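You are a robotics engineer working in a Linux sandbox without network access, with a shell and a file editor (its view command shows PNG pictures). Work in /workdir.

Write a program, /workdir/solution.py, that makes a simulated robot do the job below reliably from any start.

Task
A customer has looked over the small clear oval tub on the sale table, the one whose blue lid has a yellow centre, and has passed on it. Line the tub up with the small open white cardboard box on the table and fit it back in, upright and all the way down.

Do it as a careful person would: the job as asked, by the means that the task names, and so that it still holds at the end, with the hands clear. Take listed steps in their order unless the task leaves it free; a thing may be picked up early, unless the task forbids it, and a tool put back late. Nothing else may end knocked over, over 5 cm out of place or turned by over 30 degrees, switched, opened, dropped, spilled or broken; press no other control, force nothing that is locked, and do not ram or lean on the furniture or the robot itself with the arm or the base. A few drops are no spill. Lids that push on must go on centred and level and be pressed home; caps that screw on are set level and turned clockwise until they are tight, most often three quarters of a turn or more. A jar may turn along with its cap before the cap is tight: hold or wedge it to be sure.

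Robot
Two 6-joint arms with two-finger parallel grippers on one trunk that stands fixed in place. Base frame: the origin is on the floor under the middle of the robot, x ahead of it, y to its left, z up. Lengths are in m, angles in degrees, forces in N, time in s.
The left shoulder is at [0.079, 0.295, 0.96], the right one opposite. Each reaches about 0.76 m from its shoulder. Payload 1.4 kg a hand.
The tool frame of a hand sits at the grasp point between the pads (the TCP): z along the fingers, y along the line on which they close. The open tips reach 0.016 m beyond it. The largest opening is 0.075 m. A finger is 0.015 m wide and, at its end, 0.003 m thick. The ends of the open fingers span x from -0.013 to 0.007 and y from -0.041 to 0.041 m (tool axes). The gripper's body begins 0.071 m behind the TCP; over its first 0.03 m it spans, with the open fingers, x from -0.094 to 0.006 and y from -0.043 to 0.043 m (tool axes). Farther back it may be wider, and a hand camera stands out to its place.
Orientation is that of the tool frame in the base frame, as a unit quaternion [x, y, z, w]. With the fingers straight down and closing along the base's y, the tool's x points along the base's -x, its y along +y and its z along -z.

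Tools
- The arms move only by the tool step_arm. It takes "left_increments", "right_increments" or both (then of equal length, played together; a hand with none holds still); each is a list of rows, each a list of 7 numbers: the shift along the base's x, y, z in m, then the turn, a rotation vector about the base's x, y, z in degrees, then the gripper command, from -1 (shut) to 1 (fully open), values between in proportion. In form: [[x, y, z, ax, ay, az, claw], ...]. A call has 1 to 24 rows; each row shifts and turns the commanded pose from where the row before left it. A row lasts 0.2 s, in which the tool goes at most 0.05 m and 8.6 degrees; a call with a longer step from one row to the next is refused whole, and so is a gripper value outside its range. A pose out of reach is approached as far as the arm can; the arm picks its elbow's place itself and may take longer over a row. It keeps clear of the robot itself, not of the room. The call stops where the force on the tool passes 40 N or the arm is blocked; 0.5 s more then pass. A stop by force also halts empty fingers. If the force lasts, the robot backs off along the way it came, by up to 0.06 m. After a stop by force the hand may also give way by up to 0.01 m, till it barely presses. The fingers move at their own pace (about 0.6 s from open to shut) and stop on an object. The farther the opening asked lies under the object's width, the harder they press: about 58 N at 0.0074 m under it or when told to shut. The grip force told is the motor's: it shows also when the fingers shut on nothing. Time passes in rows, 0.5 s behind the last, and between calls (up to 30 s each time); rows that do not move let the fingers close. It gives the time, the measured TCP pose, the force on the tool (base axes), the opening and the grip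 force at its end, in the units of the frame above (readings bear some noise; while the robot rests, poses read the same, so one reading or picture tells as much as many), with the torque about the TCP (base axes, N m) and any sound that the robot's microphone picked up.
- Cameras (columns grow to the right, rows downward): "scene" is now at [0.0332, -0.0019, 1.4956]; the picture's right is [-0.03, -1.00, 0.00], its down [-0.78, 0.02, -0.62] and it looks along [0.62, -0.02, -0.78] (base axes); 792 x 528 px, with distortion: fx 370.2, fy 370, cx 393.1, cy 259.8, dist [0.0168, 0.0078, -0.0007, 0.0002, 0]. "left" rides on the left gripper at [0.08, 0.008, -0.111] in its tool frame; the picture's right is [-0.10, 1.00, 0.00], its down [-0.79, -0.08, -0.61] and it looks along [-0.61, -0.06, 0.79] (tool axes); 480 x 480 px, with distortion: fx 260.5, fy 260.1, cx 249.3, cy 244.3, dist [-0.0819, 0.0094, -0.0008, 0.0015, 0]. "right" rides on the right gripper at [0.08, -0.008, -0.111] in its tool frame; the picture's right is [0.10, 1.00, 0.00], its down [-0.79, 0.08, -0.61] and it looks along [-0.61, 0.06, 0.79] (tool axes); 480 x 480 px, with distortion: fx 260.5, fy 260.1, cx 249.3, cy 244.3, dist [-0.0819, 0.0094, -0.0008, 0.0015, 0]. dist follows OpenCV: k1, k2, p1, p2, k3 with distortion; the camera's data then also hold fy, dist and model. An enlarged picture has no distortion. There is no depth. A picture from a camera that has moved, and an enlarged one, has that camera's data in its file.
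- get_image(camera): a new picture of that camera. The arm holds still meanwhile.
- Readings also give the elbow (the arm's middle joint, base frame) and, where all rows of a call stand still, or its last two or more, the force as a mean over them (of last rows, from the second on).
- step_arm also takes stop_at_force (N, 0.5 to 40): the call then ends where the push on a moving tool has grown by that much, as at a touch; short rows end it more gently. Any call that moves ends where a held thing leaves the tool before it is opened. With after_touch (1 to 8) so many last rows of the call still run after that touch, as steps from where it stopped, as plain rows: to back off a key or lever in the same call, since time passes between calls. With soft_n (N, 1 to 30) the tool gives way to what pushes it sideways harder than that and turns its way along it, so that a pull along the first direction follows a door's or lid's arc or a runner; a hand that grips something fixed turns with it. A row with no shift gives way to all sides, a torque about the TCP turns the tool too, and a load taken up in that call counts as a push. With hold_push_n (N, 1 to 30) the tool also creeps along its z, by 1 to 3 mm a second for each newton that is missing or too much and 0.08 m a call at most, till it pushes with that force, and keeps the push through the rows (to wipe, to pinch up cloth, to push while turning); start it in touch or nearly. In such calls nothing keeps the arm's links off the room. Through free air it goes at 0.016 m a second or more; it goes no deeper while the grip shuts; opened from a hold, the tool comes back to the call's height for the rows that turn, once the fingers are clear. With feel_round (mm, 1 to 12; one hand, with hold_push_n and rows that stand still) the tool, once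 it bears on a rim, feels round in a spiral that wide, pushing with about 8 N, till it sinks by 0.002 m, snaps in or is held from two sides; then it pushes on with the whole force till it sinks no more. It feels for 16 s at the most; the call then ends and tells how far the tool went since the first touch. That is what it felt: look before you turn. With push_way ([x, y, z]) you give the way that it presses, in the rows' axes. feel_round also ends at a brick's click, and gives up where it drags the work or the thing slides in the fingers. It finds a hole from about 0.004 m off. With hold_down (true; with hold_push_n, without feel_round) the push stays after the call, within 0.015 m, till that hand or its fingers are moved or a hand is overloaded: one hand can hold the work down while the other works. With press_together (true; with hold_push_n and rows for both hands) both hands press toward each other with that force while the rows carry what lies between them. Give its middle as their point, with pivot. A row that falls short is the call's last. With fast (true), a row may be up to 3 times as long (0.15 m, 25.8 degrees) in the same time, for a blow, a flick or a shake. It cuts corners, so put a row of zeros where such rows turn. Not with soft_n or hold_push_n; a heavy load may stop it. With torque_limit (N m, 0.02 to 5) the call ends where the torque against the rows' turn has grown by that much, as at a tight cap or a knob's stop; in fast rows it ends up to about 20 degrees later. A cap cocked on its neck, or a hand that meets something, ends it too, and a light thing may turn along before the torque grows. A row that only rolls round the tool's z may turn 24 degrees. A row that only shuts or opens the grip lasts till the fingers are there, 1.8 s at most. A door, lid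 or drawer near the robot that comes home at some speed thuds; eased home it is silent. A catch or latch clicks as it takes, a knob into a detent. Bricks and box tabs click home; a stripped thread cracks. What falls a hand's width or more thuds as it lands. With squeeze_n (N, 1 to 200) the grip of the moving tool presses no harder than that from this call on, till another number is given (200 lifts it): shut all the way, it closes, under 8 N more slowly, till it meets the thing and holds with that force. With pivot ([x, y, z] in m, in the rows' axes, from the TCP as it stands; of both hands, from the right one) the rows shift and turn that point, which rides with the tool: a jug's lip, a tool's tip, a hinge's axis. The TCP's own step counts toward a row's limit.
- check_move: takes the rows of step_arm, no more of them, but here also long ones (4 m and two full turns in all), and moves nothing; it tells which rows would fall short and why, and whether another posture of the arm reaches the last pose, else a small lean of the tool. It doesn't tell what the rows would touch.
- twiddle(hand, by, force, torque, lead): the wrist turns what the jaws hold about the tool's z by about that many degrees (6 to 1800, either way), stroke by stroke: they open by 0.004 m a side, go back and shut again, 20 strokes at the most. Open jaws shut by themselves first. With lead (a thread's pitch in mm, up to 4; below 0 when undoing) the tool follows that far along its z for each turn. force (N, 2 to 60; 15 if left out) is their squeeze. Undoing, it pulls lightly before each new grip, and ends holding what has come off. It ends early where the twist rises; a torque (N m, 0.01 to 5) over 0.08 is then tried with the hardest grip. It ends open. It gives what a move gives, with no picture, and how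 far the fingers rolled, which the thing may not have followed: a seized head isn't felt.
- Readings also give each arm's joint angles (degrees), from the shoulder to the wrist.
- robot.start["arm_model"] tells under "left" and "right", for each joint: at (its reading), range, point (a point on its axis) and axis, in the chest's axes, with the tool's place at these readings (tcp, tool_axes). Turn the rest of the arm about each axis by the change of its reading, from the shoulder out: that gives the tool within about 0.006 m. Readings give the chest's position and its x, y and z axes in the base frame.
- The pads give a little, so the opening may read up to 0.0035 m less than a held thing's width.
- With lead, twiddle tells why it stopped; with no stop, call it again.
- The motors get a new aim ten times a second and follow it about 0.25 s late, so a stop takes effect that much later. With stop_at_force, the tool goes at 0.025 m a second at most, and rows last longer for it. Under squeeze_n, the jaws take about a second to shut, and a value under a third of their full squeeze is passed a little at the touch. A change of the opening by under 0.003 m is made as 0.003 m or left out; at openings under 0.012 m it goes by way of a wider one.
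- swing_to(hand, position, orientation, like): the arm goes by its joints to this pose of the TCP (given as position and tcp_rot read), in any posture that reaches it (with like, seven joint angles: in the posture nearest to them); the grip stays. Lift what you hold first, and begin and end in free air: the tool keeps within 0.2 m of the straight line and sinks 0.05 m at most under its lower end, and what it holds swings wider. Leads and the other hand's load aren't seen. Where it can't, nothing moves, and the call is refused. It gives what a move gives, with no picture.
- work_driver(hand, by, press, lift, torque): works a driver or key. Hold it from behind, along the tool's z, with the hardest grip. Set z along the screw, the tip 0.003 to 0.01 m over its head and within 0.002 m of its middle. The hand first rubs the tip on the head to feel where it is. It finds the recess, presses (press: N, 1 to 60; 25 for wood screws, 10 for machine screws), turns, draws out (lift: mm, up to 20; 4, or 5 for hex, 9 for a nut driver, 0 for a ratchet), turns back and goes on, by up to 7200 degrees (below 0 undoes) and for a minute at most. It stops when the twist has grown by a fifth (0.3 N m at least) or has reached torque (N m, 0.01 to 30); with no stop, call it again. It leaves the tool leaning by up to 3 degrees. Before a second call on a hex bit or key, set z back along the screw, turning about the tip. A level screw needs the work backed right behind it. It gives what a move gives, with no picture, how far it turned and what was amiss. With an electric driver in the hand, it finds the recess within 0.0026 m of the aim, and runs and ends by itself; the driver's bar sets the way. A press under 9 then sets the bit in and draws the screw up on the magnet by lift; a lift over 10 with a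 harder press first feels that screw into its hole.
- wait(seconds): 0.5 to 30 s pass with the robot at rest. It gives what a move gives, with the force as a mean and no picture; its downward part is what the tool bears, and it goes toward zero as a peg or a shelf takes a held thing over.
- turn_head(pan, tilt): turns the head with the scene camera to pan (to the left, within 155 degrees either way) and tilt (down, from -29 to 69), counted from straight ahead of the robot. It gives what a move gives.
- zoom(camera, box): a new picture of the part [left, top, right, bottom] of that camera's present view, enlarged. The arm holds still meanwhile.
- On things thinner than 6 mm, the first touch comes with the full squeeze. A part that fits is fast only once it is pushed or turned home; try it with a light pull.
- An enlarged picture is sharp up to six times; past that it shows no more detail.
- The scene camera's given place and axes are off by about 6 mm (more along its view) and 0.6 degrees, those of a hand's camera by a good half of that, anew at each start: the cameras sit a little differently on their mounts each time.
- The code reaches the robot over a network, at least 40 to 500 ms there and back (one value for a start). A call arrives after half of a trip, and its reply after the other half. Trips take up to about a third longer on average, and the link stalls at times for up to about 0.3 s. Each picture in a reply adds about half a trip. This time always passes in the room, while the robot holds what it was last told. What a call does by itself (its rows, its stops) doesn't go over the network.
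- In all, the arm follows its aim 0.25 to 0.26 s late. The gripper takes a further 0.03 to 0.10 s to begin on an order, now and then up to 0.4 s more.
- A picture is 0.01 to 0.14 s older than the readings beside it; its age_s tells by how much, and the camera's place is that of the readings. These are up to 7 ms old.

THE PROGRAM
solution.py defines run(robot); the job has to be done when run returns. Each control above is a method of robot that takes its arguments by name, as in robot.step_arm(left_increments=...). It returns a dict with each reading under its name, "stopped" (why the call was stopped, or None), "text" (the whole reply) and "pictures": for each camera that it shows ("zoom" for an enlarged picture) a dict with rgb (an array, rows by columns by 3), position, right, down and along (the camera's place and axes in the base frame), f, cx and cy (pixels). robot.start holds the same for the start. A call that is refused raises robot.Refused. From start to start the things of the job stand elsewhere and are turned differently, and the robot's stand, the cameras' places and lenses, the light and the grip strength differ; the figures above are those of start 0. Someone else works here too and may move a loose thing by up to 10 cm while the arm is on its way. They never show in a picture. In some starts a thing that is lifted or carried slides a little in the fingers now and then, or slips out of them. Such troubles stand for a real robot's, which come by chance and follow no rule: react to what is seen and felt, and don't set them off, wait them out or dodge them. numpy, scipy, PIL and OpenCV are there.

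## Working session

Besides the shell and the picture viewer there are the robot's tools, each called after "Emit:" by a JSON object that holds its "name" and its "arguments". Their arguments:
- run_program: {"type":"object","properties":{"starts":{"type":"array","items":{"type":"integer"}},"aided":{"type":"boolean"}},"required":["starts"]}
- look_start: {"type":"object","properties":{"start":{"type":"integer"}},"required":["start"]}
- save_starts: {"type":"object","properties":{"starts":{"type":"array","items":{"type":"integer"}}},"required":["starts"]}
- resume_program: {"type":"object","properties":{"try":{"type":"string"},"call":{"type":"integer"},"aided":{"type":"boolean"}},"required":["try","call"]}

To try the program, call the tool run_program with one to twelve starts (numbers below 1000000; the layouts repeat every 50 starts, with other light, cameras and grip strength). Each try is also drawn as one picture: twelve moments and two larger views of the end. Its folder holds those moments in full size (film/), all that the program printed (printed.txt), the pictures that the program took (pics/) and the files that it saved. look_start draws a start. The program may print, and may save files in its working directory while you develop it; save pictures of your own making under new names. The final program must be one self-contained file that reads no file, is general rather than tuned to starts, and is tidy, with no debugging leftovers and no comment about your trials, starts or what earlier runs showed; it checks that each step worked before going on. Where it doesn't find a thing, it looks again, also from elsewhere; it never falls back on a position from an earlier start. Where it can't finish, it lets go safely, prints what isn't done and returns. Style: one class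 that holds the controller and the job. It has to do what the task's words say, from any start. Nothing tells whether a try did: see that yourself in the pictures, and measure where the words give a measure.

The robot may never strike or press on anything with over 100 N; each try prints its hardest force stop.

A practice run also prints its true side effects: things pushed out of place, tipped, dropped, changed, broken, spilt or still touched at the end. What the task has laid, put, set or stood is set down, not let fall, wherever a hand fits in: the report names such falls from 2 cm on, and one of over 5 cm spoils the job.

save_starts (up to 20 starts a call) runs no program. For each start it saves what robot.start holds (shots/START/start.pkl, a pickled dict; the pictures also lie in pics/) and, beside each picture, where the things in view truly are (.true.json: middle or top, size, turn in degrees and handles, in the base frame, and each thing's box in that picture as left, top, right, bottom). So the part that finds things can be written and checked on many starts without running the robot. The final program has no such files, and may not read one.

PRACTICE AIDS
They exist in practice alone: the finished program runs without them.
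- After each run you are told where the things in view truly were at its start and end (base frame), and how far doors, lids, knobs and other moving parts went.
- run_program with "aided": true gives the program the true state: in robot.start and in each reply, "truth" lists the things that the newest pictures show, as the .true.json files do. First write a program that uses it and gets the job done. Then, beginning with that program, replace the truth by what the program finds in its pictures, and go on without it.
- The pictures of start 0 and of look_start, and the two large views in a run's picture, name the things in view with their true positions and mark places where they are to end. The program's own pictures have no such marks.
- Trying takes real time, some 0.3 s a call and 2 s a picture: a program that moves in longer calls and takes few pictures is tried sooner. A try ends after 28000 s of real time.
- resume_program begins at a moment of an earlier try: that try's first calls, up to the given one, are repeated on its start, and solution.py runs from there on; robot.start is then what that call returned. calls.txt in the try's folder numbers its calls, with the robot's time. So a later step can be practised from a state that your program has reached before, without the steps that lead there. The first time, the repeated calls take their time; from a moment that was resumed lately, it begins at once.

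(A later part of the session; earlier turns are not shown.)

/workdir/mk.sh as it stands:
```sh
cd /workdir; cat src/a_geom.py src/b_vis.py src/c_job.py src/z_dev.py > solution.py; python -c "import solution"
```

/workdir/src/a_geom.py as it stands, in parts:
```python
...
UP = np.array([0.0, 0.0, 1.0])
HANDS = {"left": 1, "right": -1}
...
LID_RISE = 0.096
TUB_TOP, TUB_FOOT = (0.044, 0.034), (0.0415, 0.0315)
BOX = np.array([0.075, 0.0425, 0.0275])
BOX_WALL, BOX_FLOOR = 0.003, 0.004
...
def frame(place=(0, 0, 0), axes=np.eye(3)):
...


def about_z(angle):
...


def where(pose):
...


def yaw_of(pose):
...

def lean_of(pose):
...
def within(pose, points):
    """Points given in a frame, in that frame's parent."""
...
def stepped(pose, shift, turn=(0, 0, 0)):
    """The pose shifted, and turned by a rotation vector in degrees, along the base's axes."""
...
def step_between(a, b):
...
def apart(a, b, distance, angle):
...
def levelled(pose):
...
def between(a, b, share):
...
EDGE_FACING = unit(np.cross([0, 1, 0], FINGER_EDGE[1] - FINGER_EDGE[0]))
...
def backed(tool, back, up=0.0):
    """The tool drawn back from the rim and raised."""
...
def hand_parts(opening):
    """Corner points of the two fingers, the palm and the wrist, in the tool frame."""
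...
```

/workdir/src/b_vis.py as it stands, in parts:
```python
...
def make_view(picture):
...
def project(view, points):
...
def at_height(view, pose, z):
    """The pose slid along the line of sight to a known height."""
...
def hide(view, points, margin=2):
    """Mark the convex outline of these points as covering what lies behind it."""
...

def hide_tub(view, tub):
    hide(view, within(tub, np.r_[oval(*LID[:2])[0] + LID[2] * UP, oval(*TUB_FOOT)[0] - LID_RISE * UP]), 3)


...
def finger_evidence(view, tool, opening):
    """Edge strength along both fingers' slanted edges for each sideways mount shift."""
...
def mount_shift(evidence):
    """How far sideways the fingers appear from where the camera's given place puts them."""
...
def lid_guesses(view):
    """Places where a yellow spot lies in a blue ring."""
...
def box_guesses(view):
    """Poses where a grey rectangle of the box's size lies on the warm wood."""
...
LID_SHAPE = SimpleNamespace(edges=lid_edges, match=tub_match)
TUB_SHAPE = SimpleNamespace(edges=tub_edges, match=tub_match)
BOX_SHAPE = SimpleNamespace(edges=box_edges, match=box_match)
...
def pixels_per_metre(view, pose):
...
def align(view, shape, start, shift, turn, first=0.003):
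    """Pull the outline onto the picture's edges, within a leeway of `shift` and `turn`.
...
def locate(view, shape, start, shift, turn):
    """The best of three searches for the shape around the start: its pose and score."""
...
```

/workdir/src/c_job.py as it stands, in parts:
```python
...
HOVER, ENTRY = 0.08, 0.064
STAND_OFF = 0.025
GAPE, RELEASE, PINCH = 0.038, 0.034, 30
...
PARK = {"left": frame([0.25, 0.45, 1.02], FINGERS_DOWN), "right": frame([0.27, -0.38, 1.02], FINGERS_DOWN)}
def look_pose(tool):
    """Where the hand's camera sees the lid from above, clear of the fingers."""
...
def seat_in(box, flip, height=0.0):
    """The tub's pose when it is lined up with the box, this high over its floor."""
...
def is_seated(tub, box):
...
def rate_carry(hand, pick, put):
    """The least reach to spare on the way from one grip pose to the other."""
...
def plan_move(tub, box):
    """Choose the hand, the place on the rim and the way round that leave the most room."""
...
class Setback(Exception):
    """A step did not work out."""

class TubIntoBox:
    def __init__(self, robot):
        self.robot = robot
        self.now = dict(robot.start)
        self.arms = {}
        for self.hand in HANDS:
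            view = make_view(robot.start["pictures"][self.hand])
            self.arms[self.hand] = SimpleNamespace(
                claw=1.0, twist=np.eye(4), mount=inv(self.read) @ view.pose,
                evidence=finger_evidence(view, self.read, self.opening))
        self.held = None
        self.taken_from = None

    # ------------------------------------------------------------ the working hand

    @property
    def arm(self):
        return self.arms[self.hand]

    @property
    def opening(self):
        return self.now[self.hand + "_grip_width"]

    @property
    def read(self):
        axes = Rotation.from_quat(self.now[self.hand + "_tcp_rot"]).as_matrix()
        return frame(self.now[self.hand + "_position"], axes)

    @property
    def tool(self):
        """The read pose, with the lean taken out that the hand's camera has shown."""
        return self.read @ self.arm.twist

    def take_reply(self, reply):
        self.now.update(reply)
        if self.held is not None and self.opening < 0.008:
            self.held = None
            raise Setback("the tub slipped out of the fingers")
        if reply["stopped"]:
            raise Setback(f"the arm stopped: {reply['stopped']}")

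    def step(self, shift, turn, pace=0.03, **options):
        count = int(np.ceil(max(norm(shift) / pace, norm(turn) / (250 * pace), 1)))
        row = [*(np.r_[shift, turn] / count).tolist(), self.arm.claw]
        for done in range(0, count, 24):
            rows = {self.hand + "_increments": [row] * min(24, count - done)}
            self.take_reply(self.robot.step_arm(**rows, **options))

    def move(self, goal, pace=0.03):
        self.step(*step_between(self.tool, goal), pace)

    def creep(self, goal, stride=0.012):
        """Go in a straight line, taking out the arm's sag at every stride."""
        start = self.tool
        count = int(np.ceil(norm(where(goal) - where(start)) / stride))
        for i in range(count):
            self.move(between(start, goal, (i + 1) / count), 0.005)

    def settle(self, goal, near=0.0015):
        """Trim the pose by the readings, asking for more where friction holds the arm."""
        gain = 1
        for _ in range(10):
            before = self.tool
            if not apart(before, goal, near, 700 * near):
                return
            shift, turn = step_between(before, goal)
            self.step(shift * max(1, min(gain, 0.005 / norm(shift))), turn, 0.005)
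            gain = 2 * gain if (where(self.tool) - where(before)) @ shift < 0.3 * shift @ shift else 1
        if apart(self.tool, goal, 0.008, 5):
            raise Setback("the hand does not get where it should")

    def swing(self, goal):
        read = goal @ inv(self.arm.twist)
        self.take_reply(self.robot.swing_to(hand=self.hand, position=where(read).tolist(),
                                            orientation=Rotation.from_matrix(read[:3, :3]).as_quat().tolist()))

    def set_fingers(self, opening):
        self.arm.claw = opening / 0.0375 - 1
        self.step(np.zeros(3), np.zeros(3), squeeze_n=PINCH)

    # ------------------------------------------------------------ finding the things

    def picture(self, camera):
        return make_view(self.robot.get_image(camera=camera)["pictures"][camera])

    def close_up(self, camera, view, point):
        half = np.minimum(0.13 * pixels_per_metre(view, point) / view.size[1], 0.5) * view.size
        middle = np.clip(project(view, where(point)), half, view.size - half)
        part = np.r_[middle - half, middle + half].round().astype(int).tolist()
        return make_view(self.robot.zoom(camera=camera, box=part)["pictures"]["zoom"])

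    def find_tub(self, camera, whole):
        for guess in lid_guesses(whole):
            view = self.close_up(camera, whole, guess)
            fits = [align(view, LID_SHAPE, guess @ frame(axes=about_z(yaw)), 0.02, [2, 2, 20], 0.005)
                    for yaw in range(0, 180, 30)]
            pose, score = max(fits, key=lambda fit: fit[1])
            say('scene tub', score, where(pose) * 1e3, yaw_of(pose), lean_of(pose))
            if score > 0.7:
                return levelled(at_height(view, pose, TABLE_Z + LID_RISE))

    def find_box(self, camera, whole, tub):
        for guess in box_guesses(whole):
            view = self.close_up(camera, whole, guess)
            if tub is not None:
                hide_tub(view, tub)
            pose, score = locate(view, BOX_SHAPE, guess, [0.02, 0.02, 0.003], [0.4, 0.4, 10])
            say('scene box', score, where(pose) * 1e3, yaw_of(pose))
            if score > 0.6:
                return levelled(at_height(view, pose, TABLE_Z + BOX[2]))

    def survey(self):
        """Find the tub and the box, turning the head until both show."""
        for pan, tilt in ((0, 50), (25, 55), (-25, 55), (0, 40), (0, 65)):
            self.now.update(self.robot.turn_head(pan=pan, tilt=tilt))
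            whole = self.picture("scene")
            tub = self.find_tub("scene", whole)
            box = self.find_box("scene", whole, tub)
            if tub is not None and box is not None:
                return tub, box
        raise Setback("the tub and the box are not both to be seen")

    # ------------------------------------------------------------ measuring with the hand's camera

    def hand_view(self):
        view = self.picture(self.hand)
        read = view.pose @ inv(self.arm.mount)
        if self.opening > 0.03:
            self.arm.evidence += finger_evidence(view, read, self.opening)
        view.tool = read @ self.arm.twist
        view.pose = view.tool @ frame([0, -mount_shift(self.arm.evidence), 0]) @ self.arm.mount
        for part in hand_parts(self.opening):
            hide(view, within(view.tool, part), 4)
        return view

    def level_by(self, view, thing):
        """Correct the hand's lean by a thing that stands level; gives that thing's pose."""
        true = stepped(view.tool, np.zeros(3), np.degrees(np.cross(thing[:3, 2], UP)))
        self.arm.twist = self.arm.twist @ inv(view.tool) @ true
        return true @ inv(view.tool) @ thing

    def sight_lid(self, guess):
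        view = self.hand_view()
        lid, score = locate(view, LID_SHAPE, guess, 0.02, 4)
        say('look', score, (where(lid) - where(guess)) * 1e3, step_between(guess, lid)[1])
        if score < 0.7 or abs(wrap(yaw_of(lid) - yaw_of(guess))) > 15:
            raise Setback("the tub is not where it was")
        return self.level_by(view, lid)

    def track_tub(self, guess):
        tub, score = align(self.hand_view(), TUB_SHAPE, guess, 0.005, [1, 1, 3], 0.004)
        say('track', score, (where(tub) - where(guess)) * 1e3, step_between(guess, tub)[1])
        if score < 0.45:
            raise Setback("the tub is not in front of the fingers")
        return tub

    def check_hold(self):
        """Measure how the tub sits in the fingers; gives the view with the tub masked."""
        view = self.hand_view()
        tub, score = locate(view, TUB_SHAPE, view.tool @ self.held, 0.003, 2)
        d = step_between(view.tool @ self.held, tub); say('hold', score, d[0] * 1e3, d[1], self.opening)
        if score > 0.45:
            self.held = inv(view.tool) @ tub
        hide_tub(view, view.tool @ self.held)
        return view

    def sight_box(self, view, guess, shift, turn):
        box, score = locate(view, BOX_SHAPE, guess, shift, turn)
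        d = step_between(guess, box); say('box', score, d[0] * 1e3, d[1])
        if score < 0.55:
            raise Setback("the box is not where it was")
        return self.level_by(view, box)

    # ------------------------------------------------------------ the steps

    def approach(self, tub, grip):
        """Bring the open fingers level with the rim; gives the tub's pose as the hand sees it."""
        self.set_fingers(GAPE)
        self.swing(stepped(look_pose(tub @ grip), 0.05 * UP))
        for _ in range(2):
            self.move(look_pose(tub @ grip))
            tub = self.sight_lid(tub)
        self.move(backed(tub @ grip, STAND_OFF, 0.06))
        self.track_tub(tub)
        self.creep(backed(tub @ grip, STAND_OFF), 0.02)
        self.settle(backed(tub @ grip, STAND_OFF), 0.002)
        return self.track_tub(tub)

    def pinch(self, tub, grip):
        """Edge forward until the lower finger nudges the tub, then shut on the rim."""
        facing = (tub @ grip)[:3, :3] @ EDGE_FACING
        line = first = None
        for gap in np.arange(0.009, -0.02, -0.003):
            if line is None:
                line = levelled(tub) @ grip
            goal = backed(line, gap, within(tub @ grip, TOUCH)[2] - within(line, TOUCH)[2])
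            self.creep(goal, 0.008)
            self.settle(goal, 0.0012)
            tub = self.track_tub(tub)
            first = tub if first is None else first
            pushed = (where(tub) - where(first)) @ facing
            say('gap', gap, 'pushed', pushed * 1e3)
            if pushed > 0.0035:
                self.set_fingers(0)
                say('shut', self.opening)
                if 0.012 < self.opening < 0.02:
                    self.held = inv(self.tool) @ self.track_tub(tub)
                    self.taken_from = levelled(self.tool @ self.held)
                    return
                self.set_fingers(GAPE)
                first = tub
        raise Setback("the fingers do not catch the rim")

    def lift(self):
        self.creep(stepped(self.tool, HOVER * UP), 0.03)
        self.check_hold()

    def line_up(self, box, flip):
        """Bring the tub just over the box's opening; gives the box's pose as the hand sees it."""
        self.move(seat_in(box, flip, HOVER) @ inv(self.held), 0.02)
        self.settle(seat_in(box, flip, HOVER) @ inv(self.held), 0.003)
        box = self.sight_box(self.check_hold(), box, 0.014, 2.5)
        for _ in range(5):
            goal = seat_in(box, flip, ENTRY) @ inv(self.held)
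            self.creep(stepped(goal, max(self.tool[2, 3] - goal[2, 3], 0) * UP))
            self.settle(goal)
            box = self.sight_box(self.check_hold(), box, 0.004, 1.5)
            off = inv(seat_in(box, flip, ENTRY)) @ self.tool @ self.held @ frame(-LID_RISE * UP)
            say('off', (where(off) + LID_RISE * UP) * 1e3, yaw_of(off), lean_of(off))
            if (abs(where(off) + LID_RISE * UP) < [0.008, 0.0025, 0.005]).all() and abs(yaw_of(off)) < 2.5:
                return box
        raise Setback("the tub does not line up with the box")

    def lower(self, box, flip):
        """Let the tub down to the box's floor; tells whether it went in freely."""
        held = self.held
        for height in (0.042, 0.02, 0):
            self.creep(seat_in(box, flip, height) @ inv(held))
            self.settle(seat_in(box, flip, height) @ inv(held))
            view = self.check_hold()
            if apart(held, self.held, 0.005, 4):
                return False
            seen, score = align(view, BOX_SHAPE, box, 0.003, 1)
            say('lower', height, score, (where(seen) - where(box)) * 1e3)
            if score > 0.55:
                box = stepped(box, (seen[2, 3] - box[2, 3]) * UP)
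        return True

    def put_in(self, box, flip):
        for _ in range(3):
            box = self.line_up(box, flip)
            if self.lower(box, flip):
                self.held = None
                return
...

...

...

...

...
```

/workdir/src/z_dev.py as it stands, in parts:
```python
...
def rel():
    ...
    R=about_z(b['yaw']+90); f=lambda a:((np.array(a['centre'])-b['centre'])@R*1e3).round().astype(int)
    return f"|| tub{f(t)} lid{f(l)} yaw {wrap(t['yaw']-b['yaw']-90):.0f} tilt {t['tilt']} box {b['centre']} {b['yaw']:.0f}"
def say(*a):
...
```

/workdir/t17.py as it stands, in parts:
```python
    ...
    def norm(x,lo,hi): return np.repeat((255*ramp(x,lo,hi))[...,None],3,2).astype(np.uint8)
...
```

```bash
cd /workdir && cp src/c_job.py old/c_job_2.py && python - <<'E'
s=open('src/a_geom.py').read()
s=s.replace("BOX = np.array([0.075, 0.0425, 0.0275])","BOX = np.array([0.0743, 0.0418, 0.0275])")
open('src/a_geom.py','w').write(s)
s=open('src/b_vis.py').read()
s=s.replace('''def hide_tub(view, tub):''','''def hide_hand(view, tool, opening, margin):
    for part in hand_parts(opening):
        hide(view, within(tool, part), margin)


def hide_tub(view, tub):''')
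open('src/b_vis.py','w').write(s)
s=open('src/c_job.py').read()
s=s[:s.index("class TubIntoBox:")]+'''class TubIntoBox:
    """Controller and job. All poses count in the frame in which the scene camera sees them."""

    def __init__(self, robot):
        self.robot = robot
        self.now = dict(robot.start)
        self.arms = {}
        for self.hand in HANDS:
            view = make_view(robot.start["pictures"][self.hand])
            self.arms[self.hand] = SimpleNamespace(
                claw=1.0, mount=inv(self.read) @ view.pose,
                evidence=finger_evidence(view, self.read, self.opening))
        self.offset, self.twist = np.zeros(3), np.eye(4)
        self.scene = self.grip = self.taken_from = None
        self.holding = False

    # ------------------------------------------------------------ the working hand

    @property
    def arm(self):
        return self.arms[self.hand]

    @property
    def opening(self):
        return self.now[self.hand + "_grip_width"]

    @property
    def read(self):
        axes = Rotation.from_quat(self.now[self.hand + "_tcp_rot"]).as_matrix()
        return frame(self.now[self.hand + "_position"], axes)

    @property
    def tool(self):
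        """The read pose, corrected by what the cameras have shown."""
        return stepped(self.read @ self.twist, self.offset)

    @property
    def carried(self):
        return self.tool @ inv(self.grip)

    def correct(self, believed, true):
        """Move the belief about the tool along with a thing from `believed` to `true`."""
        tool = true @ inv(believed) @ self.tool
        self.offset = where(tool) - where(self.read)
        self.twist = frame(axes=self.read[:3, :3].T @ tool[:3, :3])

    def take_reply(self, reply):
        self.now.update(reply)
        if self.holding and self.opening < 0.008:
            self.holding = False
            raise Setback("the tub slipped out of the fingers")
        if reply["stopped"]:
            raise Setback(f"the arm stopped: {reply['stopped']}")

    def step(self, shift, turn, pace=0.03, **options):
        count = int(np.ceil(max(norm(shift) / pace, norm(turn) / (250 * pace), 1)))
        row = [*(np.r_[shift, turn] / count).tolist(), self.arm.claw]
        for done in range(0, count, 24):
            rows = {self.hand + "_increments": [row] * min(24, count - done)}
            self.take_reply(self.robot.step_arm(**rows, **options))

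    def move(self, goal, pace=0.03):
        self.step(*step_between(self.tool, goal), pace)

    def creep(self, goal, stride=0.012):
        """Go in a straight line, taking out the arm's sag at every stride."""
        start = self.tool
        count = int(np.ceil(norm(where(goal) - where(start)) / stride))
        for i in range(count):
            self.move(between(start, goal, (i + 1) / count), 0.005)

    def settle(self, goal, near=0.0015):
        """Trim the pose by the readings, asking for more where friction holds the arm."""
        gain = 1
        for _ in range(10):
            before = self.tool
            if not apart(before, goal, near, 700 * near):
                return
            shift, turn = step_between(before, goal)
            self.step(shift * max(1, min(gain, 0.005 / norm(shift))), turn, 0.005)
            gain = 2 * gain if (where(self.tool) - where(before)) @ shift < 0.3 * shift @ shift else 1
        if apart(self.tool, goal, 0.008, 5):
            raise Setback("the hand does not get where it should")

    def swing(self, goal):
        """Go a long way by the joints; the corrections hold only near where they were made."""
        self.offset, self.twist = np.zeros(3), np.eye(4)
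        self.take_reply(self.robot.swing_to(hand=self.hand, position=where(goal).tolist(),
                                            orientation=Rotation.from_matrix(goal[:3, :3]).as_quat().tolist()))

    def set_fingers(self, opening):
        self.arm.claw = opening / 0.0375 - 1
        self.step(np.zeros(3), np.zeros(3), squeeze_n=PINCH)

    # ------------------------------------------------------------ the scene camera

    def picture(self, camera):
        return make_view(self.robot.get_image(camera=camera)["pictures"][camera])

    def close_up(self, pose, radius):
        size = self.scene.size
        half = radius * pixels_per_metre(self.scene, pose) / size[1] * size
        middle = np.clip(project(self.scene, where(pose)), half, size - half)
        part = np.r_[middle - half, middle + half].round().astype(int).tolist()
        return make_view(self.robot.zoom(camera="scene", box=part)["pictures"]["zoom"])

    def find_tub(self):
        for guess in lid_guesses(self.scene):
            view = self.close_up(guess, 0.09)
            fits = [align(view, LID_SHAPE, guess @ frame(axes=about_z(yaw)), 0.02, [4, 4, 20], 0.005)
                    for yaw in range(0, 180, 30)]
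            tub, score = align(view, LID_SHAPE, max(fits, key=lambda fit: fit[1])[0], 0.02, 4)
            say('scene tub', score, where(tub) * 1e3, yaw_of(tub), lean_of(tub))
            if score > 0.7:
                return levelled(tub) if lean_of(tub) < 3 else tub
        return None

    def find_box(self, tub):
        for guess in box_guesses(self.scene):
            view = self.close_up(guess, 0.13)
            if tub is not None:
                hide_tub(view, tub)
            box = locate(view, BOX_SHAPE, guess, [0.02, 0.02, 0.003], [0.4, 0.4, 10])[0]
            box, score = align(view, BOX_SHAPE, levelled(box), 0.02, [0.5, 0.5, 3])
            say('scene box', score, where(box) * 1e3, yaw_of(box))
            if score > 0.6:
                return levelled(box)
        return None

    def survey(self):
        """Find the tub and the box, turning the head until both show."""
        for pan, tilt in ((0, 50), (25, 55), (-25, 55), (0, 40), (0, 65)):
            self.now.update(self.robot.turn_head(pan=pan, tilt=tilt))
            self.scene = self.picture("scene")
            tub = self.find_tub()
            box = self.find_box(tub)
            if tub is not None and box is not None:
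                # Distances are judged by size; two things on one table judge its height better.
                step = (tub[2, 3] - LID_RISE) - (box[2, 3] - BOX[2])
                return tub, at_height(self.scene, box, box[2, 3] + step / 2) if abs(step) < 0.012 else box
        raise Setback("the tub and the box are not both to be seen")

    def sight_lid(self, guess):
        """Measure the lid while the hand is at it."""
        view = self.close_up(guess, 0.09)
        lid = locate(view, LID_SHAPE, guess, 0.012, 4)[0]
        hide_hand(view, lid @ self.grip if self.holding else self.tool, self.opening, 16)
        lid, score = align(view, LID_SHAPE, lid, 0.02, 4)
        d = step_between(guess, lid); say('lid', score, d[0] * 1e3, d[1], self.opening)
        if score < 0.7:
            raise Setback("the lid is not where it should be")
        return lid

    # ------------------------------------------------------------ the hand's camera

    def hand_view(self):
        view = self.picture(self.hand)
        if self.opening > 0.03:
            self.arm.evidence += finger_evidence(view, view.pose @ inv(self.arm.mount), self.opening)
        view.pose = self.tool @ frame([0, -mount_shift(self.arm.evidence), 0]) @ self.arm.mount
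        hide_hand(view, self.tool, self.opening, 4)
        return view

    def aim_from_above(self, tub):
        seen, score = locate(self.hand_view(), LID_SHAPE, tub, 0.02, 4)
        d = step_between(tub, seen); say('look', score, d[0] * 1e3, d[1])
        if score < 0.7 or apart(seen, tub, 0.065, 15):
            raise Setback("the tub is not where it was")
        self.correct(seen, tub)

    def aim_from_beside(self, tub, axes=1):
        """Correct the tool's place, along the given axes, by the rim in front of the fingers."""
        seen, score = align(self.hand_view(), TUB_SHAPE, tub, 0.005, [1, 1, 2], 0.004)
        d = step_between(tub, seen); say('track', score, d[0] * 1e3, d[1])
        if score < 0.45:
            raise Setback("the tub is not in front of the fingers")
        self.offset = self.offset + axes * (where(tub) - where(seen))

    def box_is_below(self, box):
        """Whether the hand's camera shows the box under the tub, where it is thought to be."""
        view = self.hand_view()
        tub = locate(view, TUB_SHAPE, self.carried, 0.005, 2)[0]
        hide_tub(view, tub)
        seen, score = locate(view, BOX_SHAPE, box, 0.008, 3)
        off = within(inv(seen) @ tub, -LID_RISE * UP) - within(inv(box) @ self.carried, -LID_RISE * UP)
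        say('below', score, off * 1e3, step_between(box, seen)[1])
        return score > 0.55 and (abs(off) < [0.02, 0.008, 0.01]).all()

    # ------------------------------------------------------------ the steps

    def approach(self, tub):
        """Bring the open fingers level with the rim, a little short of it."""
        pick = tub @ self.grip
        self.set_fingers(GAPE)
        self.swing(stepped(look_pose(pick), 0.05 * UP))
        for _ in range(2):
            self.move(look_pose(pick))
            self.aim_from_above(tub)
        self.move(backed(pick, STAND_OFF, 0.06))
        self.aim_from_beside(tub)
        self.creep(backed(pick, STAND_OFF), 0.02)
        self.settle(backed(pick, STAND_OFF), 0.002)
        self.aim_from_beside(tub)

    def pinch(self, tub):
        """Edge forward until the lower finger nudges the tub, then shut on the rim."""
        pick = tub @ self.grip
        still = at_height(self.scene, self.sight_lid(tub), tub[2, 3])
        if apart(still, tub, 0.008, 6):
            raise Setback("the tub has been moved")
        for gap in np.arange(0.009, -0.02, -0.003):
            self.creep(backed(pick, gap), 0.008)
            self.settle(backed(pick, gap), 0.0012)
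            lid = at_height(self.scene, self.sight_lid(still), tub[2, 3])
            pushed = (where(lid) - where(still)) @ pick[:3, :3] @ EDGE_FACING
            say('gap', gap, 'pushed', pushed * 1e3)
            if pushed > 0.0018:
                self.set_fingers(0)
                say('shut', self.opening)
                if 0.012 < self.opening < 0.02:
                    self.holding, self.taken_from = True, levelled(lid)
                    self.correct(self.carried, lid)
                    return
                self.set_fingers(GAPE)
                still = lid
            self.aim_from_beside(tub, UP)
        raise Setback("the fingers do not catch the rim")

    def rise(self):
        """Lift the tub straight up until it would clear the box."""
        self.creep(stepped(self.tool, (self.taken_from[2, 3] + HOVER - self.carried[2, 3]) * UP), 0.03)
        self.correct(self.carried, self.sight_lid(self.carried))

    def carry_over(self, spot):
        """Carry the lifted tub over a spot, and steer it until it hangs just above."""
        self.move(stepped(spot, HOVER * UP) @ self.grip, 0.02)
        self.correct(self.carried, self.sight_lid(self.carried))
        goal = stepped(spot, ENTRY * UP)
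        for _ in range(6):
            self.creep(stepped(goal, max(self.carried[2, 3] - goal[2, 3], 0) * UP) @ self.grip)
            self.settle(goal @ self.grip)
            self.correct(self.carried, self.sight_lid(self.carried))
            if not apart(self.carried, goal, 0.003, 1.5):
                return
        if apart(self.carried, goal, 0.005, 3):
            raise Setback("the tub does not line up")

    def lower(self, spot):
        """Let the tub down on a spot; if it catches on the way, lift it again and tell."""
        for height in (0.044, 0.022, 0.008, -0.001):
            self.creep(stepped(spot, height * UP) @ self.grip, 0.008)
            lid = self.sight_lid(self.carried)
            if height > 0 and apart(lid, stepped(spot, height * UP), 0.009, 5):
                self.rise()
                return False
            self.correct(self.carried, between(self.carried, lid, 0.6))
        self.holding = False
        return True

    def put_in(self, box, flip):
        confirmed = False
        for _ in range(3):
            seat = seat_in(box, flip)
            self.carry_over(seat)
            if (self.box_is_below(box) or confirmed) and self.lower(seat):
                return
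            self.rise()
            self.move(stepped(self.taken_from, HOVER * UP) @ self.grip, 0.02)
            self.scene = self.picture("scene")
            again = self.find_box(self.carried)
            if again is None:
                raise Setback("the box does not show while the tub is held")
            again = at_height(self.scene, again, box[2, 3])
            again = levelled(again) @ frame(axes=about_z(180 * (again[:3, 0] @ box[:3, 0] < 0)))
            confirmed, box = not apart(again, box, 0.004, 3), again
            if rate_carry(self.hand, self.taken_from @ self.grip, seat_in(box, flip) @ self.grip) < 0.005:
                raise Setback("the box is out of this hand's reach now")
        raise Setback("the tub catches on the box")

    def withdraw(self):
        """Stand the tub back if it is still held, let go, and take the hand out of the way."""
        if self.holding:
            self.rise()
            self.carry_over(self.taken_from)
            if not self.lower(self.taken_from):
                raise Setback("there is no free place to stand the tub")
        if self.opening < RELEASE - 0.005:
            self.set_fingers(RELEASE)
        tool = self.tool
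        if tool[2, 3] < 1.0:
            self.creep(backed(tool, STAND_OFF))
            self.move(backed(tool, STAND_OFF, 0.06))
            self.move(stepped(look_pose(tool), (1.07 - look_pose(tool)[2, 3]) * UP))
        self.swing(PARK[self.hand])

    def transfer(self, tub, box):
        plan = plan_move(tub, box)
        if plan is None:
            raise Setback("no hand reaches both the tub and the box")
        say('plan', plan.hand, plan.flip, np.round(np.array(plan.info) * [1, 1, 1e3, 1e3, 1e3]))
        self.hand, self.grip = plan.hand, plan.grip
        try:
            self.approach(tub)
            self.pinch(tub)
            self.rise()
            self.put_in(box, plan.flip)
        except (Setback, self.robot.Refused) as trouble:
            print(f"Starting over: {trouble}.")
        self.withdraw()

    def run(self):
        try:
            for self.hand in HANDS:
                self.move(PARK[self.hand])
            for tries_left in range(5, -1, -1):
                tub, box = self.survey()
                if is_seated(tub, box):
                    say('end')
                    print("Done: the tub stands lined up in the box.")
                    return
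                if tries_left:
                    self.transfer(tub, box)
            print("Not done: the tub does not stand in the box.")
        except (Setback, self.robot.Refused) as trouble:
            print(f"Not done: {trouble}.")


'''
open('src/c_job.py','w').write(s)
s=open('src/z_dev.py').read()
s=s.replace("box {b['centre']} {b['yaw']:.0f}","b{b['centre'][0]*1e3:.0f},{b['centre'][1]*1e3:.0f}")
open('src/z_dev.py','w').write(s)
E
sh mk.sh && python -c "import solution"
```

```text
(no output)
```

Emit:
{"name": "run_program", "arguments": {"starts": [8,9,14], "aided": true}}

```text
start 8: the program ran to its end; ended at 118 s after 112 calls; force stops 0; side effects: none; picture: runs/013_start8/film.png
truly, at the start (base frame, m): oval tub middle [0.588, 0.094, 0.85], turned -76.0 degrees; small cardboard tray middle [0.609, -0.193, 0.827], turned -166.0 degrees; oval tub lid middle [0.588, 0.094, 0.896], turned -76.0 degrees
truly, at the end (base frame, m): oval tub middle [0.612, -0.193, 0.854], turned -76.0 degrees; white box top [0.609, -0.193, 0.804], turned -166.0 degrees; oval tub lid middle [0.612, -0.193, 0.9], turned -76.0 degrees; small cardboard tray middle [0.609, -0.193, 0.827], turned -166.0 degrees
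truly, parts that move: pepper-labeled shaker flap turns from 0 (shut) to 120 (open) degrees: -0 at the start, -0 to -0 on the way, -0 at the end; salt-labeled shaker flap turns from 0 (shut) to 120 (open) degrees: -0 at the start, -0 to -0 on the way, -0 at the end; kitchen scale tare button slides from 0 (shut) to 2 (open) mm: -0 at the start, -0 to -0 on the way, -0 at the end; scale power switch slides from 0 (shut) to 8 (open) mm: 0 at the start, 0 to 0 on the way, 0 at the end

start 9: the program ran to its end; ended at 122 s after 133 calls; force stops 0; side effects: none; picture: runs/013_start9/film.png
truly, at the start (base frame, m): oval tub middle [0.682, 0.056, 0.85], turned -80.0 degrees; white box top [0.544, -0.098, 0.804], turned -174.0 degrees; small cardboard tray middle [0.544, -0.098, 0.827], turned -174.0 degrees; oval tub lid middle [0.682, 0.056, 0.896], turned -80.0 degrees
truly, at the end (base frame, m): oval tub middle [0.544, -0.099, 0.854], turned -84.0 degrees; white box top [0.544, -0.098, 0.804], turned -174.0 degrees; oval tub lid middle [0.544, -0.099, 0.9], turned -84.0 degrees; small cardboard tray middle [0.544, -0.098, 0.827], turned -174.0 degrees
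truly, parts that move: pepper-labeled shaker flap turns from 0 (shut) to 120 (open) degrees: -0 at the start, -0 to -0 on the way, -0 at the end; salt-labeled shaker flap turns from 0 (shut) to 120 (open) degrees: -0 at the start, -0 to -0 on the way, -0 at the end; dial turns from 0 (shut) to 355 (open) degrees: 0 at the start, 0 to 0 on the way, 0 at the end; kitchen scale tare button slides from 0 (shut) to 2 (open) mm: -0 at the start, -0 to -0 on the way, -0 at the end; scale power switch slides from 0 (shut) to 8 (open) mm: 0 at the start, 0 to 0 on the way, 0 at the end

start 14: the program ran to its end; ended at 105 s after 100 calls; force stops 0; side effects: none; picture: runs/013_start14/film.png
truly, at the start (base frame, m): oval tub middle [0.723, 0.11, 0.85], turned -126.0 degrees; white box top [0.556, -0.104, 0.804], turned 179.0 degrees; small cardboard tray middle [0.556, -0.104, 0.827], turned 179.0 degrees; oval tub lid middle [0.723, 0.11, 0.896], turned -126.0 degrees
truly, at the end (base frame, m): oval tub middle [0.557, -0.103, 0.854], turned -90.0 degrees; white box top [0.556, -0.104, 0.804], turned 179.0 degrees; oval tub lid middle [0.557, -0.103, 0.9], turned -90.0 degrees; small cardboard tray middle [0.556, -0.104, 0.827], turned 179.0 degrees
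truly, parts that move: pepper-labeled shaker flap turns from 0 (shut) to 120 (open) degrees: -0 at the start, -0 to -0 on the way, -0 at the end; salt-labeled shaker flap turns from 0 (shut) to 120 (open) degrees: -0 at the start, -0 to -0 on the way, -0 at the end; scale power switch slides from 0 (shut) to 8 (open) mm: 0 at the start, 0 to 0 on the way, 0 at the end; kitchen scale tare button slides from 0 (shut) to 2 (open) mm: -0 at the start, -0 to -0 on the way, -0 at the end; dial turns from 0 (shut) to 355 (open) degrees: 0 at the start, 0 to 0 on the way, 0 at the end
```

```bash
cd /workdir && for s in 8 9 14; do echo == $s; cut -c1-150 runs/013_start$s/out.txt | sed 's/lid\[[^]]*\] //'; done
```

```text
== 8
[6] scene tub 1.0 [583.3  95.5 893.1] 104.0016 0.848 || tub[-284   49   23] yaw 0 tilt 0 b609,-193
[7] scene box 0.9302 [ 607.6 -190.3  823.3] 104.3641 || tub[-284   49   23] yaw 0 tilt 0 b609,-193
[7] plan right 0 [ -1. 350.  27.  70. -33.] || tub[-284   49   23] yaw 0 tilt 0 b609,-193
[11] look 1.0 [ 3.5 -7.7 -4.3] [ 2.   5.1 -1.3] || tub[-284   49   23] yaw 0 tilt 0 b609,-193
[13] look 1.0 [ 0.2 -1.4 -0.7] [-0.2  0.3  0.2] || tub[-284   49   23] yaw 0 tilt 0 b609,-193
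[15] track 0.9236 [-1.   7.8 -0.9] [1.5 0.6 0.2] || tub[-284   49   23] yaw 0 tilt 0 b609,-193
[20] track 0.9248 [-1.4  1.7  0.6] [ 0.6 -0.1  2.2] || tub[-284   49   23] yaw 0 tilt 0 b609,-193
[21] lid 1.0 [ 0.4  0.1 -0.5] [-0.7  0.6 -0.2] 0.0371 || tub[-284   49   23] yaw 0 tilt 0 b609,-193
[25] lid 1.0 [ 0.5  0.1 -0.6] [ 0.  -0.1  0. ] 0.0371 || tub[-284   49   23] yaw 0 tilt 0 b609,-193
[25] gap 0.009 pushed 0.0109 || tub[-284   49   23] yaw 0 tilt 0 b609,-193
[26] track 0.8236 [-1.   2.2 -1.7] [-0.6 -0.   4.2] || tub[-284   49   23] yaw 0 tilt 0 b609,-193
[28] lid 1.0 [ 0.8  0.2 -0.8] [ 0.1 -0.1  0.1] 0.0371 || tub[-284   49   23] yaw 0 tilt 0 b609,-193
[28] gap 0.006 pushed 0.0304 || tub[-284   49   23] yaw 0 tilt 0 b609,-193
[29] track 0.9294 [-0.8 -0.4  1.5] [ 0.5 -0.1  2.6] || tub[-284   49   23] yaw 0 tilt 0 b609,-193
[31] lid 1.0 [ 0.6  0.1 -0.6] [0.2 0.  0.3] 0.0371 || tub[-284   49   23] yaw 0 tilt 0 b609,-193
[31] gap 0.003 pushed 0.0048 || tub[-284   49   23] yaw 0 tilt 0 b609,-193
[32] track 0.928 [-1.  -0.2  0.1] [ 0.5 -0.1  3. ] || tub[-284   49   23] yaw 0 tilt 0 b609,-193
[39] lid 1.0 [ 0.9  0.2 -1. ] [ 0.1 -0.2 -0. ] 0.0371 || tub[-284   49   23] yaw 0 tilt 0 b609,-193
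[39] gap -0.0 pushed 0.0246 || tub[-284   49   23] yaw 0 tilt 0 b609,-193
[40] track 0.9035 [-0.3 -0.7  0.9] [ 0.5 -0.3  3. ] || tub[-284   49   23] yaw 0 tilt 0 b609,-193
[46] lid 1.0 [ 0.1  0.9 -0.5] [ 0.1  0.  -0.1] 0.0371 || tub[-285   49   23] yaw 0 tilt 0 b609,-193
[46] gap -0.003 pushed 0.8865 || tub[-285   49   23] yaw 0 tilt 0 b609,-193
[47] track 0.8477 [-1.3  1.8 -2.1] [-0.5 -0.5  3.8] || tub[-285   49   23] yaw 0 tilt 0 b609,-193
[56] lid 0.9982 [-0.1  4.8 -1.9] [ 0.3 -0.3 -0.5] 0.0371 || tub[-288   48   23] yaw -1 tilt 0 b609,-193
[56] gap -0.006 pushed 4.6318 || tub[-288   48   23] yaw -1 tilt 0 b609,-193
[57] shut 0.0152 || tub[-289   48   23] yaw -1 tilt 0 b609,-193
[61] lid 0.9983 [ 2.1  1.  -2.5] [-0.2 -0.1 -0.4] 0.0152 || tub[-287   50  103] yaw -1 tilt 0 b609,-193
[63] lid 1.0 [-2.9  2.4  3.3] [-0.4 -0.4  0.2] 0.0152 || tub[ -1  -2 126] yaw 0 tilt 2 b609,-193
[75] lid 1.0 [ 0.1 -2.1 -0. ] [0.1 0.1 0. ] 0.0152 || tub[ 3  1 94] yaw 0 tilt 1 b609,-193
[87] lid 1.0 [ 0.3  0.5 -0.7] [-0.  -0.1  0. ] 0.0152 || tub[ 1  0 90] yaw 0 tilt 0 b609,-193
[88] below 0.9082 [ 6.7 -1.9 -1.5] [ 0.5 -1.3 -1.5] || tub[ 1  0 90] yaw 0 tilt 0 b609,-193
[92] lid 1.0 [-0.1  0.3  0.7] [-0.1  0.   0.1] 0.0152 || tub[ 1  0 72] yaw 0 tilt 0 b609,-193
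[96] lid 1.0 [-0.2  0.7  1. ] [-0.2  0.1 -0.1] 0.0152 || tub[ 1  0 47] yaw 0 tilt 0 b609,-193
[99] lid 1.0 [-0.2 -0.5  0.4] [-0.1  0.1  0.1] 0.0152 || tub[ 1  2 35] yaw 0 tilt 1 b609,-193
[102] lid 1.0 [-0.3 -0.2  0.3] [-0.   0.1 -0. ] 0.0152 || tub[ 2  3 28] yaw 0 tilt 1 b609,-193
[112] scene tub 0.9987 [ 608.3 -189.2  898.1] 104.455 0.4871 || tub[ 1  3 27] yaw 0 tilt 0 b609,-193
[113] scene box 0.8993 [ 607.6 -190.2  823.7] 104.221 || tub[ 1  3 27] yaw 0 tilt 0 b609,-193
[113] end || tub[ 1  3 27] yaw 0 tilt 0 b609,-193
Done: the tub stands lined up in the box.
== 9
[6] scene tub 0.9919 [671.4  61.8 896.6] 100.1647 0.1784 || tub[-139  153   23] yaw 4 tilt 0 b544,-98
[7] scene box 0.8871 [536.5 -91.8 827.5] 96.2682 || tub[-139  153   23] yaw 4 tilt 0 b544,-98
[7] plan left 0 [ -1. 280.  29.  53. -56.] || tub[-139  153   23] yaw 4 tilt 0 b544,-98
[11] look 0.9878 [  3.1 -10.    2.9] [-1.2 -0.6  1.1] || tub[-139  153   23] yaw 4 tilt 0 b544,-98
[13] look 0.9965 [-1.1 -2.8  0.3] [-0.   0.  -0.6] || tub[-139  153   23] yaw 4 tilt 0 b544,-98
[15] track 0.8743 [ 2.7  0.4 -0.2] [ 1.  -0.8  0.1] || tub[-139  153   23] yaw 4 tilt 0 b544,-98
[21] track 0.8273 [1.1 5.  0.4] [-0.3 -0.5 -1.4] || tub[-139  153   23] yaw 4 tilt 0 b544,-98
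[22] lid 0.9897 [ 0.2  0.  -0.2] [-0.2  0.1 -0.3] 0.0384 || tub[-139  153   23] yaw 4 tilt 0 b544,-98
[29] lid 1.0 [ 0.3  0.  -0.3] [ 0.  -0.2  0.3] 0.0384 || tub[-139  153   23] yaw 4 tilt 0 b544,-98
[29] gap 0.009 pushed -0.0461 || tub[-139  153   23] yaw 4 tilt 0 b544,-98
[30] track 0.8186 [-1.  -1.1  0.6] [-0.1 -0.6 -1.8] || tub[-139  153   23] yaw 4 tilt 0 b544,-98
[41] lid 1.0 [-0.1 -0.1  0. ] [ 0.1 -0.1  0.4] 0.0384 || tub[-139  153   23] yaw 4 tilt 0 b544,-98
[41] gap 0.006 pushed -0.092 || tub[-139  153   23] yaw 4 tilt 0 b544,-98
[42] track 0.7522 [-1.1 -4.3 -0.3] [ 0.7 -0.6 -0.5] || tub[-139  153   23] yaw 4 tilt 0 b544,-98
[54] lid 1.0 [ 0.5  0.  -0.5] [ 0.  -0.3  0.3] 0.0384 || tub[-139  153   23] yaw 4 tilt 0 b544,-98
[54] gap 0.003 pushed -0.0837 || tub[-139  153   23] yaw 4 tilt 0 b544,-98
[55] track 0.7581 [-0.6 -2.7  1.3] [ 0.9 -0.8 -0.4] || tub[-139  153   23] yaw 4 tilt 0 b544,-98
[64] lid 1.0 [ 0.2 -0.  -0.2] [ 0.1 -0.2  0.4] 0.0384 || tub[-139  153   23] yaw 4 tilt 0 b544,-98
[64] gap -0.0 pushed -0.1004 || tub[-139  153   23] yaw 4 tilt 0 b544,-98
[65] track 0.815 [-0.  -1.9 -0.7] [-0.  -0.1 -2. ] || tub[-139  153   23] yaw 4 tilt 0 b544,-98
[70] lid 1.0 [-0.4 -0.1  0.3] [ 0.3 -0.2  1. ] 0.0384 || tub[-139  153   23] yaw 4 tilt 0 b544,-98
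[70] gap -0.003 pushed -0.133 || tub[-139  153   23] yaw 4 tilt 0 b544,-98
[71] track 0.7475 [-0.   0.1 -0.6] [-0.1 -0.4 -1.9] || tub[-139  153   23] yaw 4 tilt 0 b544,-98
[76] lid 1.0 [ 1.8  0.2 -1.4] [ 0.1 -0.2  0.7] 0.0384 || tub[-139  153   23] yaw 4 tilt 0 b544,-98
[76] gap -0.006 pushed 0.2993 || tub[-139  153   23] yaw 4 tilt 0 b544,-98
[77] track 0.7744 [-0.3 -0.3  0.1] [-0.  -1.  -1.9] || tub[-139  153   23] yaw 4 tilt 0 b544,-98
[80] lid 1.0 [1.3 0.7 0.3] [ 0.2 -0.1  1.9] 0.0384 || tub[-140  155   23] yaw 5 tilt 0 b544,-98
[80] gap -0.009 pushed 1.7856 || tub[-140  155   23] yaw 5 tilt 0 b544,-98
[81] track 0.7695 [ 1.1 -0.8  0.3] [ 1.1 -0.7  0.5] || tub[-140  155   23] yaw 5 tilt 0 b544,-98
[83] lid 1.0 [4.3 2.2 0.4] [ 0.1 -0.2  4.3] 0.0384 || tub[-140  159   23] yaw 8 tilt 0 b544,-98
[83] gap -0.012 pushed 5.2464 || tub[-140  159   23] yaw 8 tilt 0 b544,-98
[84] shut 0.0153 || tub[-140  159   23] yaw 8 tilt 0 b544,-98
[88] lid 1.0 [-0.2 -0.1 -1.4] [ 0.7 -0.1  0.7] 0.0153 || tub[-140  160  101] yaw 8 tilt 0 b544,-98
[90] lid 1.0 [ 1.6  1.1 -2.3] [ 0.4 -0.1 -0.3] 0.0153 || tub[  2   4 108] yaw -1 tilt 1 b544,-98
[96] lid 1.0 [-0.4  0.2  1.6] [-0.   0.1 -0.2] 0.0153 || tub[ 1  2 92] yaw 0 tilt 0 b544,-98
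[97] below 0.9136 [ 1.6 -9.2 -0.2] [ 0.4 -1.   3.5] || tub[ 1  2 92] yaw 0 tilt 0 b544,-98
[99] lid 1.0 [ 0.4  0.  -1.1] [ 0.1 -0.1  0.1] 0.0153 || tub[ 0  1 91] yaw 0 tilt 1 b544,-98
[102] scene box 0.8768 [536.  -91.7 828.1] 96.3525 || tub[-137  157  123] yaw 8 tilt 2 b544,-98
[104] lid 1.0 [ 0.4 -0.4 -0.4] [-0.2 -0.1 -0.3] 0.0153 || tub[ 2  2 95] yaw -1 tilt 2 b544,-98
[108] lid 1.0 [0.8 1.6 1.4] [0.1 0.1 0.1] 0.0153 || tub[-2  2 92] yaw 0 tilt 0 b544,-98
[109] below 0.9362 [ 1.7 -7.8  0.3] [ 0.4 -0.9  3.3] || tub[-2  2 92] yaw 0 tilt 0 b544,-98
[113] lid 0.9968 [ 0.2 -0.2 -0. ] [-0.1 -0.1  0.2] 0.0153 || tub[ 0  1 70] yaw 0 tilt 0 b544,-98
[117] lid 1.0 [ 0.4 -0.  -0.6] [-0.1 -0.2 -0. ] 0.0153 || tub[ 0  1 49] yaw 0 tilt 0 b544,-98
[120] lid 0.9959 [-0.7 -0.7  0.3] [ 0.  -0.1  0. ] 0.0153 || tub[ 0  0 36] yaw 0 tilt 0 b544,-98
[123] lid 0.9585 [-0.1  0.2  0.9] [-0.   0.1  0.1] 0.0153 || tub[ 1  0 27] yaw 0 tilt 0 b544,-98
[133] scene tub 0.9977 [535.7 -92.3 900.4] 96.3254 0.0905 || tub[ 1  0 27] yaw 0 tilt 0 b544,-98
[134] scene box 0.8169 [536.3 -91.8 828.1] 96.222 || tub[ 1  0 27] yaw 0 tilt 0 b544,-98
[134] end || tub[ 1  0 27] yaw 0 tilt 0 b544,-98
Done: the tub stands lined up in the box.
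== 14
[6] scene tub 1.0 [718.8 120.3 901. ] 53.7364 0.7035 || tub[-217  163   23] yaw -35 tilt 0 b556,-104
[7] scene box 0.9284 [555.1 -92.1 830.5] 89.5857 || tub[-217  163   23] yaw -35 tilt 0 b556,-104
[7] plan left 0 [ -1. 290.  37. 176. -11.] || tub[-217  163   23] yaw -35 tilt 0 b556,-104
[11] look 1.0 [ -1.5 -16.2  22.3] [ 0.2 -7.  -0.4] || tub[-217  163   23] yaw -35 tilt 0 b556,-104
[13] look 0.9612 [-1.6 -3.7  2.7] [-0.1  0.1  0.8] || tub[-217  163   23] yaw -35 tilt 0 b556,-104
[15] track 0.9044 [ 2.9 -0.9 -0.8] [ 0.1 -1.1  0.4] || tub[-217  163   23] yaw -35 tilt 0 b556,-104
[21] track 0.8065 [ 1.5 -1.2  1.1] [ 0.6 -0.5 -1.2] || tub[-217  163   23] yaw -35 tilt 0 b556,-104
[22] lid 1.0 [-0.3 -0.   0.2] [ 0.5  0.5 -0.1] 0.0371 || tub[-217  163   23] yaw -35 tilt 0 b556,-104
[36] lid 1.0 [ 0.9  0.1 -0.8] [ 0.1 -0.1  0.1] 0.0371 || tub[-217  163   23] yaw -35 tilt 0 b556,-104
[36] gap 0.009 pushed 0.0559 || tub[-217  163   23] yaw -35 tilt 0 b556,-104
[37] track 0.8138 [0.2 1.  1.8] [ 0.2 -1.  -1.1] || tub[-217  163   23] yaw -35 tilt 0 b556,-104
[49] lid 1.0 [ 0.9  0.  -0.6] [-0.  -0.1  0.1] 0.0371 || tub[-217  163   23] yaw -35 tilt 0 b556,-104
[49] gap 0.006 pushed 0.2 || tub[-217  163   23] yaw -35 tilt 0 b556,-104
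[50] track 0.8109 [0.  0.4 0.1] [ 0.1 -1.2 -1. ] || tub[-217  163   23] yaw -35 tilt 0 b556,-104
[55] lid 1.0 [ 4.8 -0.6 -1. ] [ 0.1 -0.2  0.9] 0.0371 || tub[-216  167   23] yaw -34 tilt 0 b556,-104
[55] gap 0.003 pushed 3.7007 || tub[-216  167   23] yaw -34 tilt 0 b556,-104
[56] shut 0.0153 || tub[-216  165   24] yaw -34 tilt 2 b556,-104
[60] lid 1.0 [ 1.4 -1.2 -3.8] [ 0.2  1.6 -0.3] 0.0153 || tub[-216  166  102] yaw -34 tilt 1 b556,-104
[62] lid 1.0 [ 3.6 -6.1 -5.4] [ 9.  -2.2  0.2] 0.0153 || tub[ -2   6 120] yaw 0 tilt 10 b556,-104
[74] lid 0.9891 [ 1.2 -0.5 -2.9] [-0.   0.   0.3] 0.0153 || tub[-1  0 92] yaw 1 tilt 0 b556,-104
[75] below 0.8482 [ 5.  -5.6  3.2] [-0.   0.7  0.4] || tub[-1  0 92] yaw 1 tilt 0 b556,-104
[79] lid 1.0 [-0.5 -0.3  2.1] [ 0.2 -0.2  0.5] 0.0153 || tub[ 0  0 76] yaw 1 tilt 1 b556,-104
[84] lid 1.0 [0.1 0.3 0.6] [ 0.   0.2 -0.1] 0.0153 || tub[-1 -1 51] yaw 0 tilt 0 b556,-104
[87] lid 0.9875 [ 0.4  0.3 -0.2] [-0.   0.2 -0.4] 0.0153 || tub[-1  0 37] yaw 0 tilt 0 b556,-104
[90] lid 0.9962 [1.1 1.7 0.3] [0.1 0.1 0.1] 0.0153 || tub[-2  1 28] yaw 1 tilt 1 b556,-104
[100] scene tub 1.0 [555.3 -91.5 902.5] 89.8804 0.7127 || tub[-1  1 27] yaw 1 tilt 0 b556,-104
[101] scene box 0.8879 [554.8 -92.  831.3] 89.5508 || tub[-1  1 27] yaw 1 tilt 0 b556,-104
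[101] end || tub[-1  1 27] yaw 1 tilt 0 b556,-104
Done: the tub stands lined up in the box.
```

```bash
cd /workdir && df -h . | tail -1 && du -sh runs && python - <<'E'
s=open('src/c_job.py').read()
s=s.replace("self.move(between(start, goal, (i + 1) / count), 0.005)","self.move(between(start, goal, (i + 1) / count), max(0.005, stride / 4))")
s=s.replace("self.move(stepped(spot, HOVER * UP) @ self.grip, 0.02)","self.creep(stepped(spot, HOVER * UP) @ self.grip, 0.07)")
s=s.replace("self.move(stepped(self.taken_from, HOVER * UP) @ self.grip, 0.02)","self.creep(stepped(self.taken_from, HOVER * UP) @ self.grip, 0.07)")
s=s.replace("pushed > 0.0018","pushed > 0.0012")
open('src/c_job.py','w').write(s)
E
sh mk.sh
```

```text
/dev/vda        252G  3.2G   78G   4% /
1.5G	runs
```

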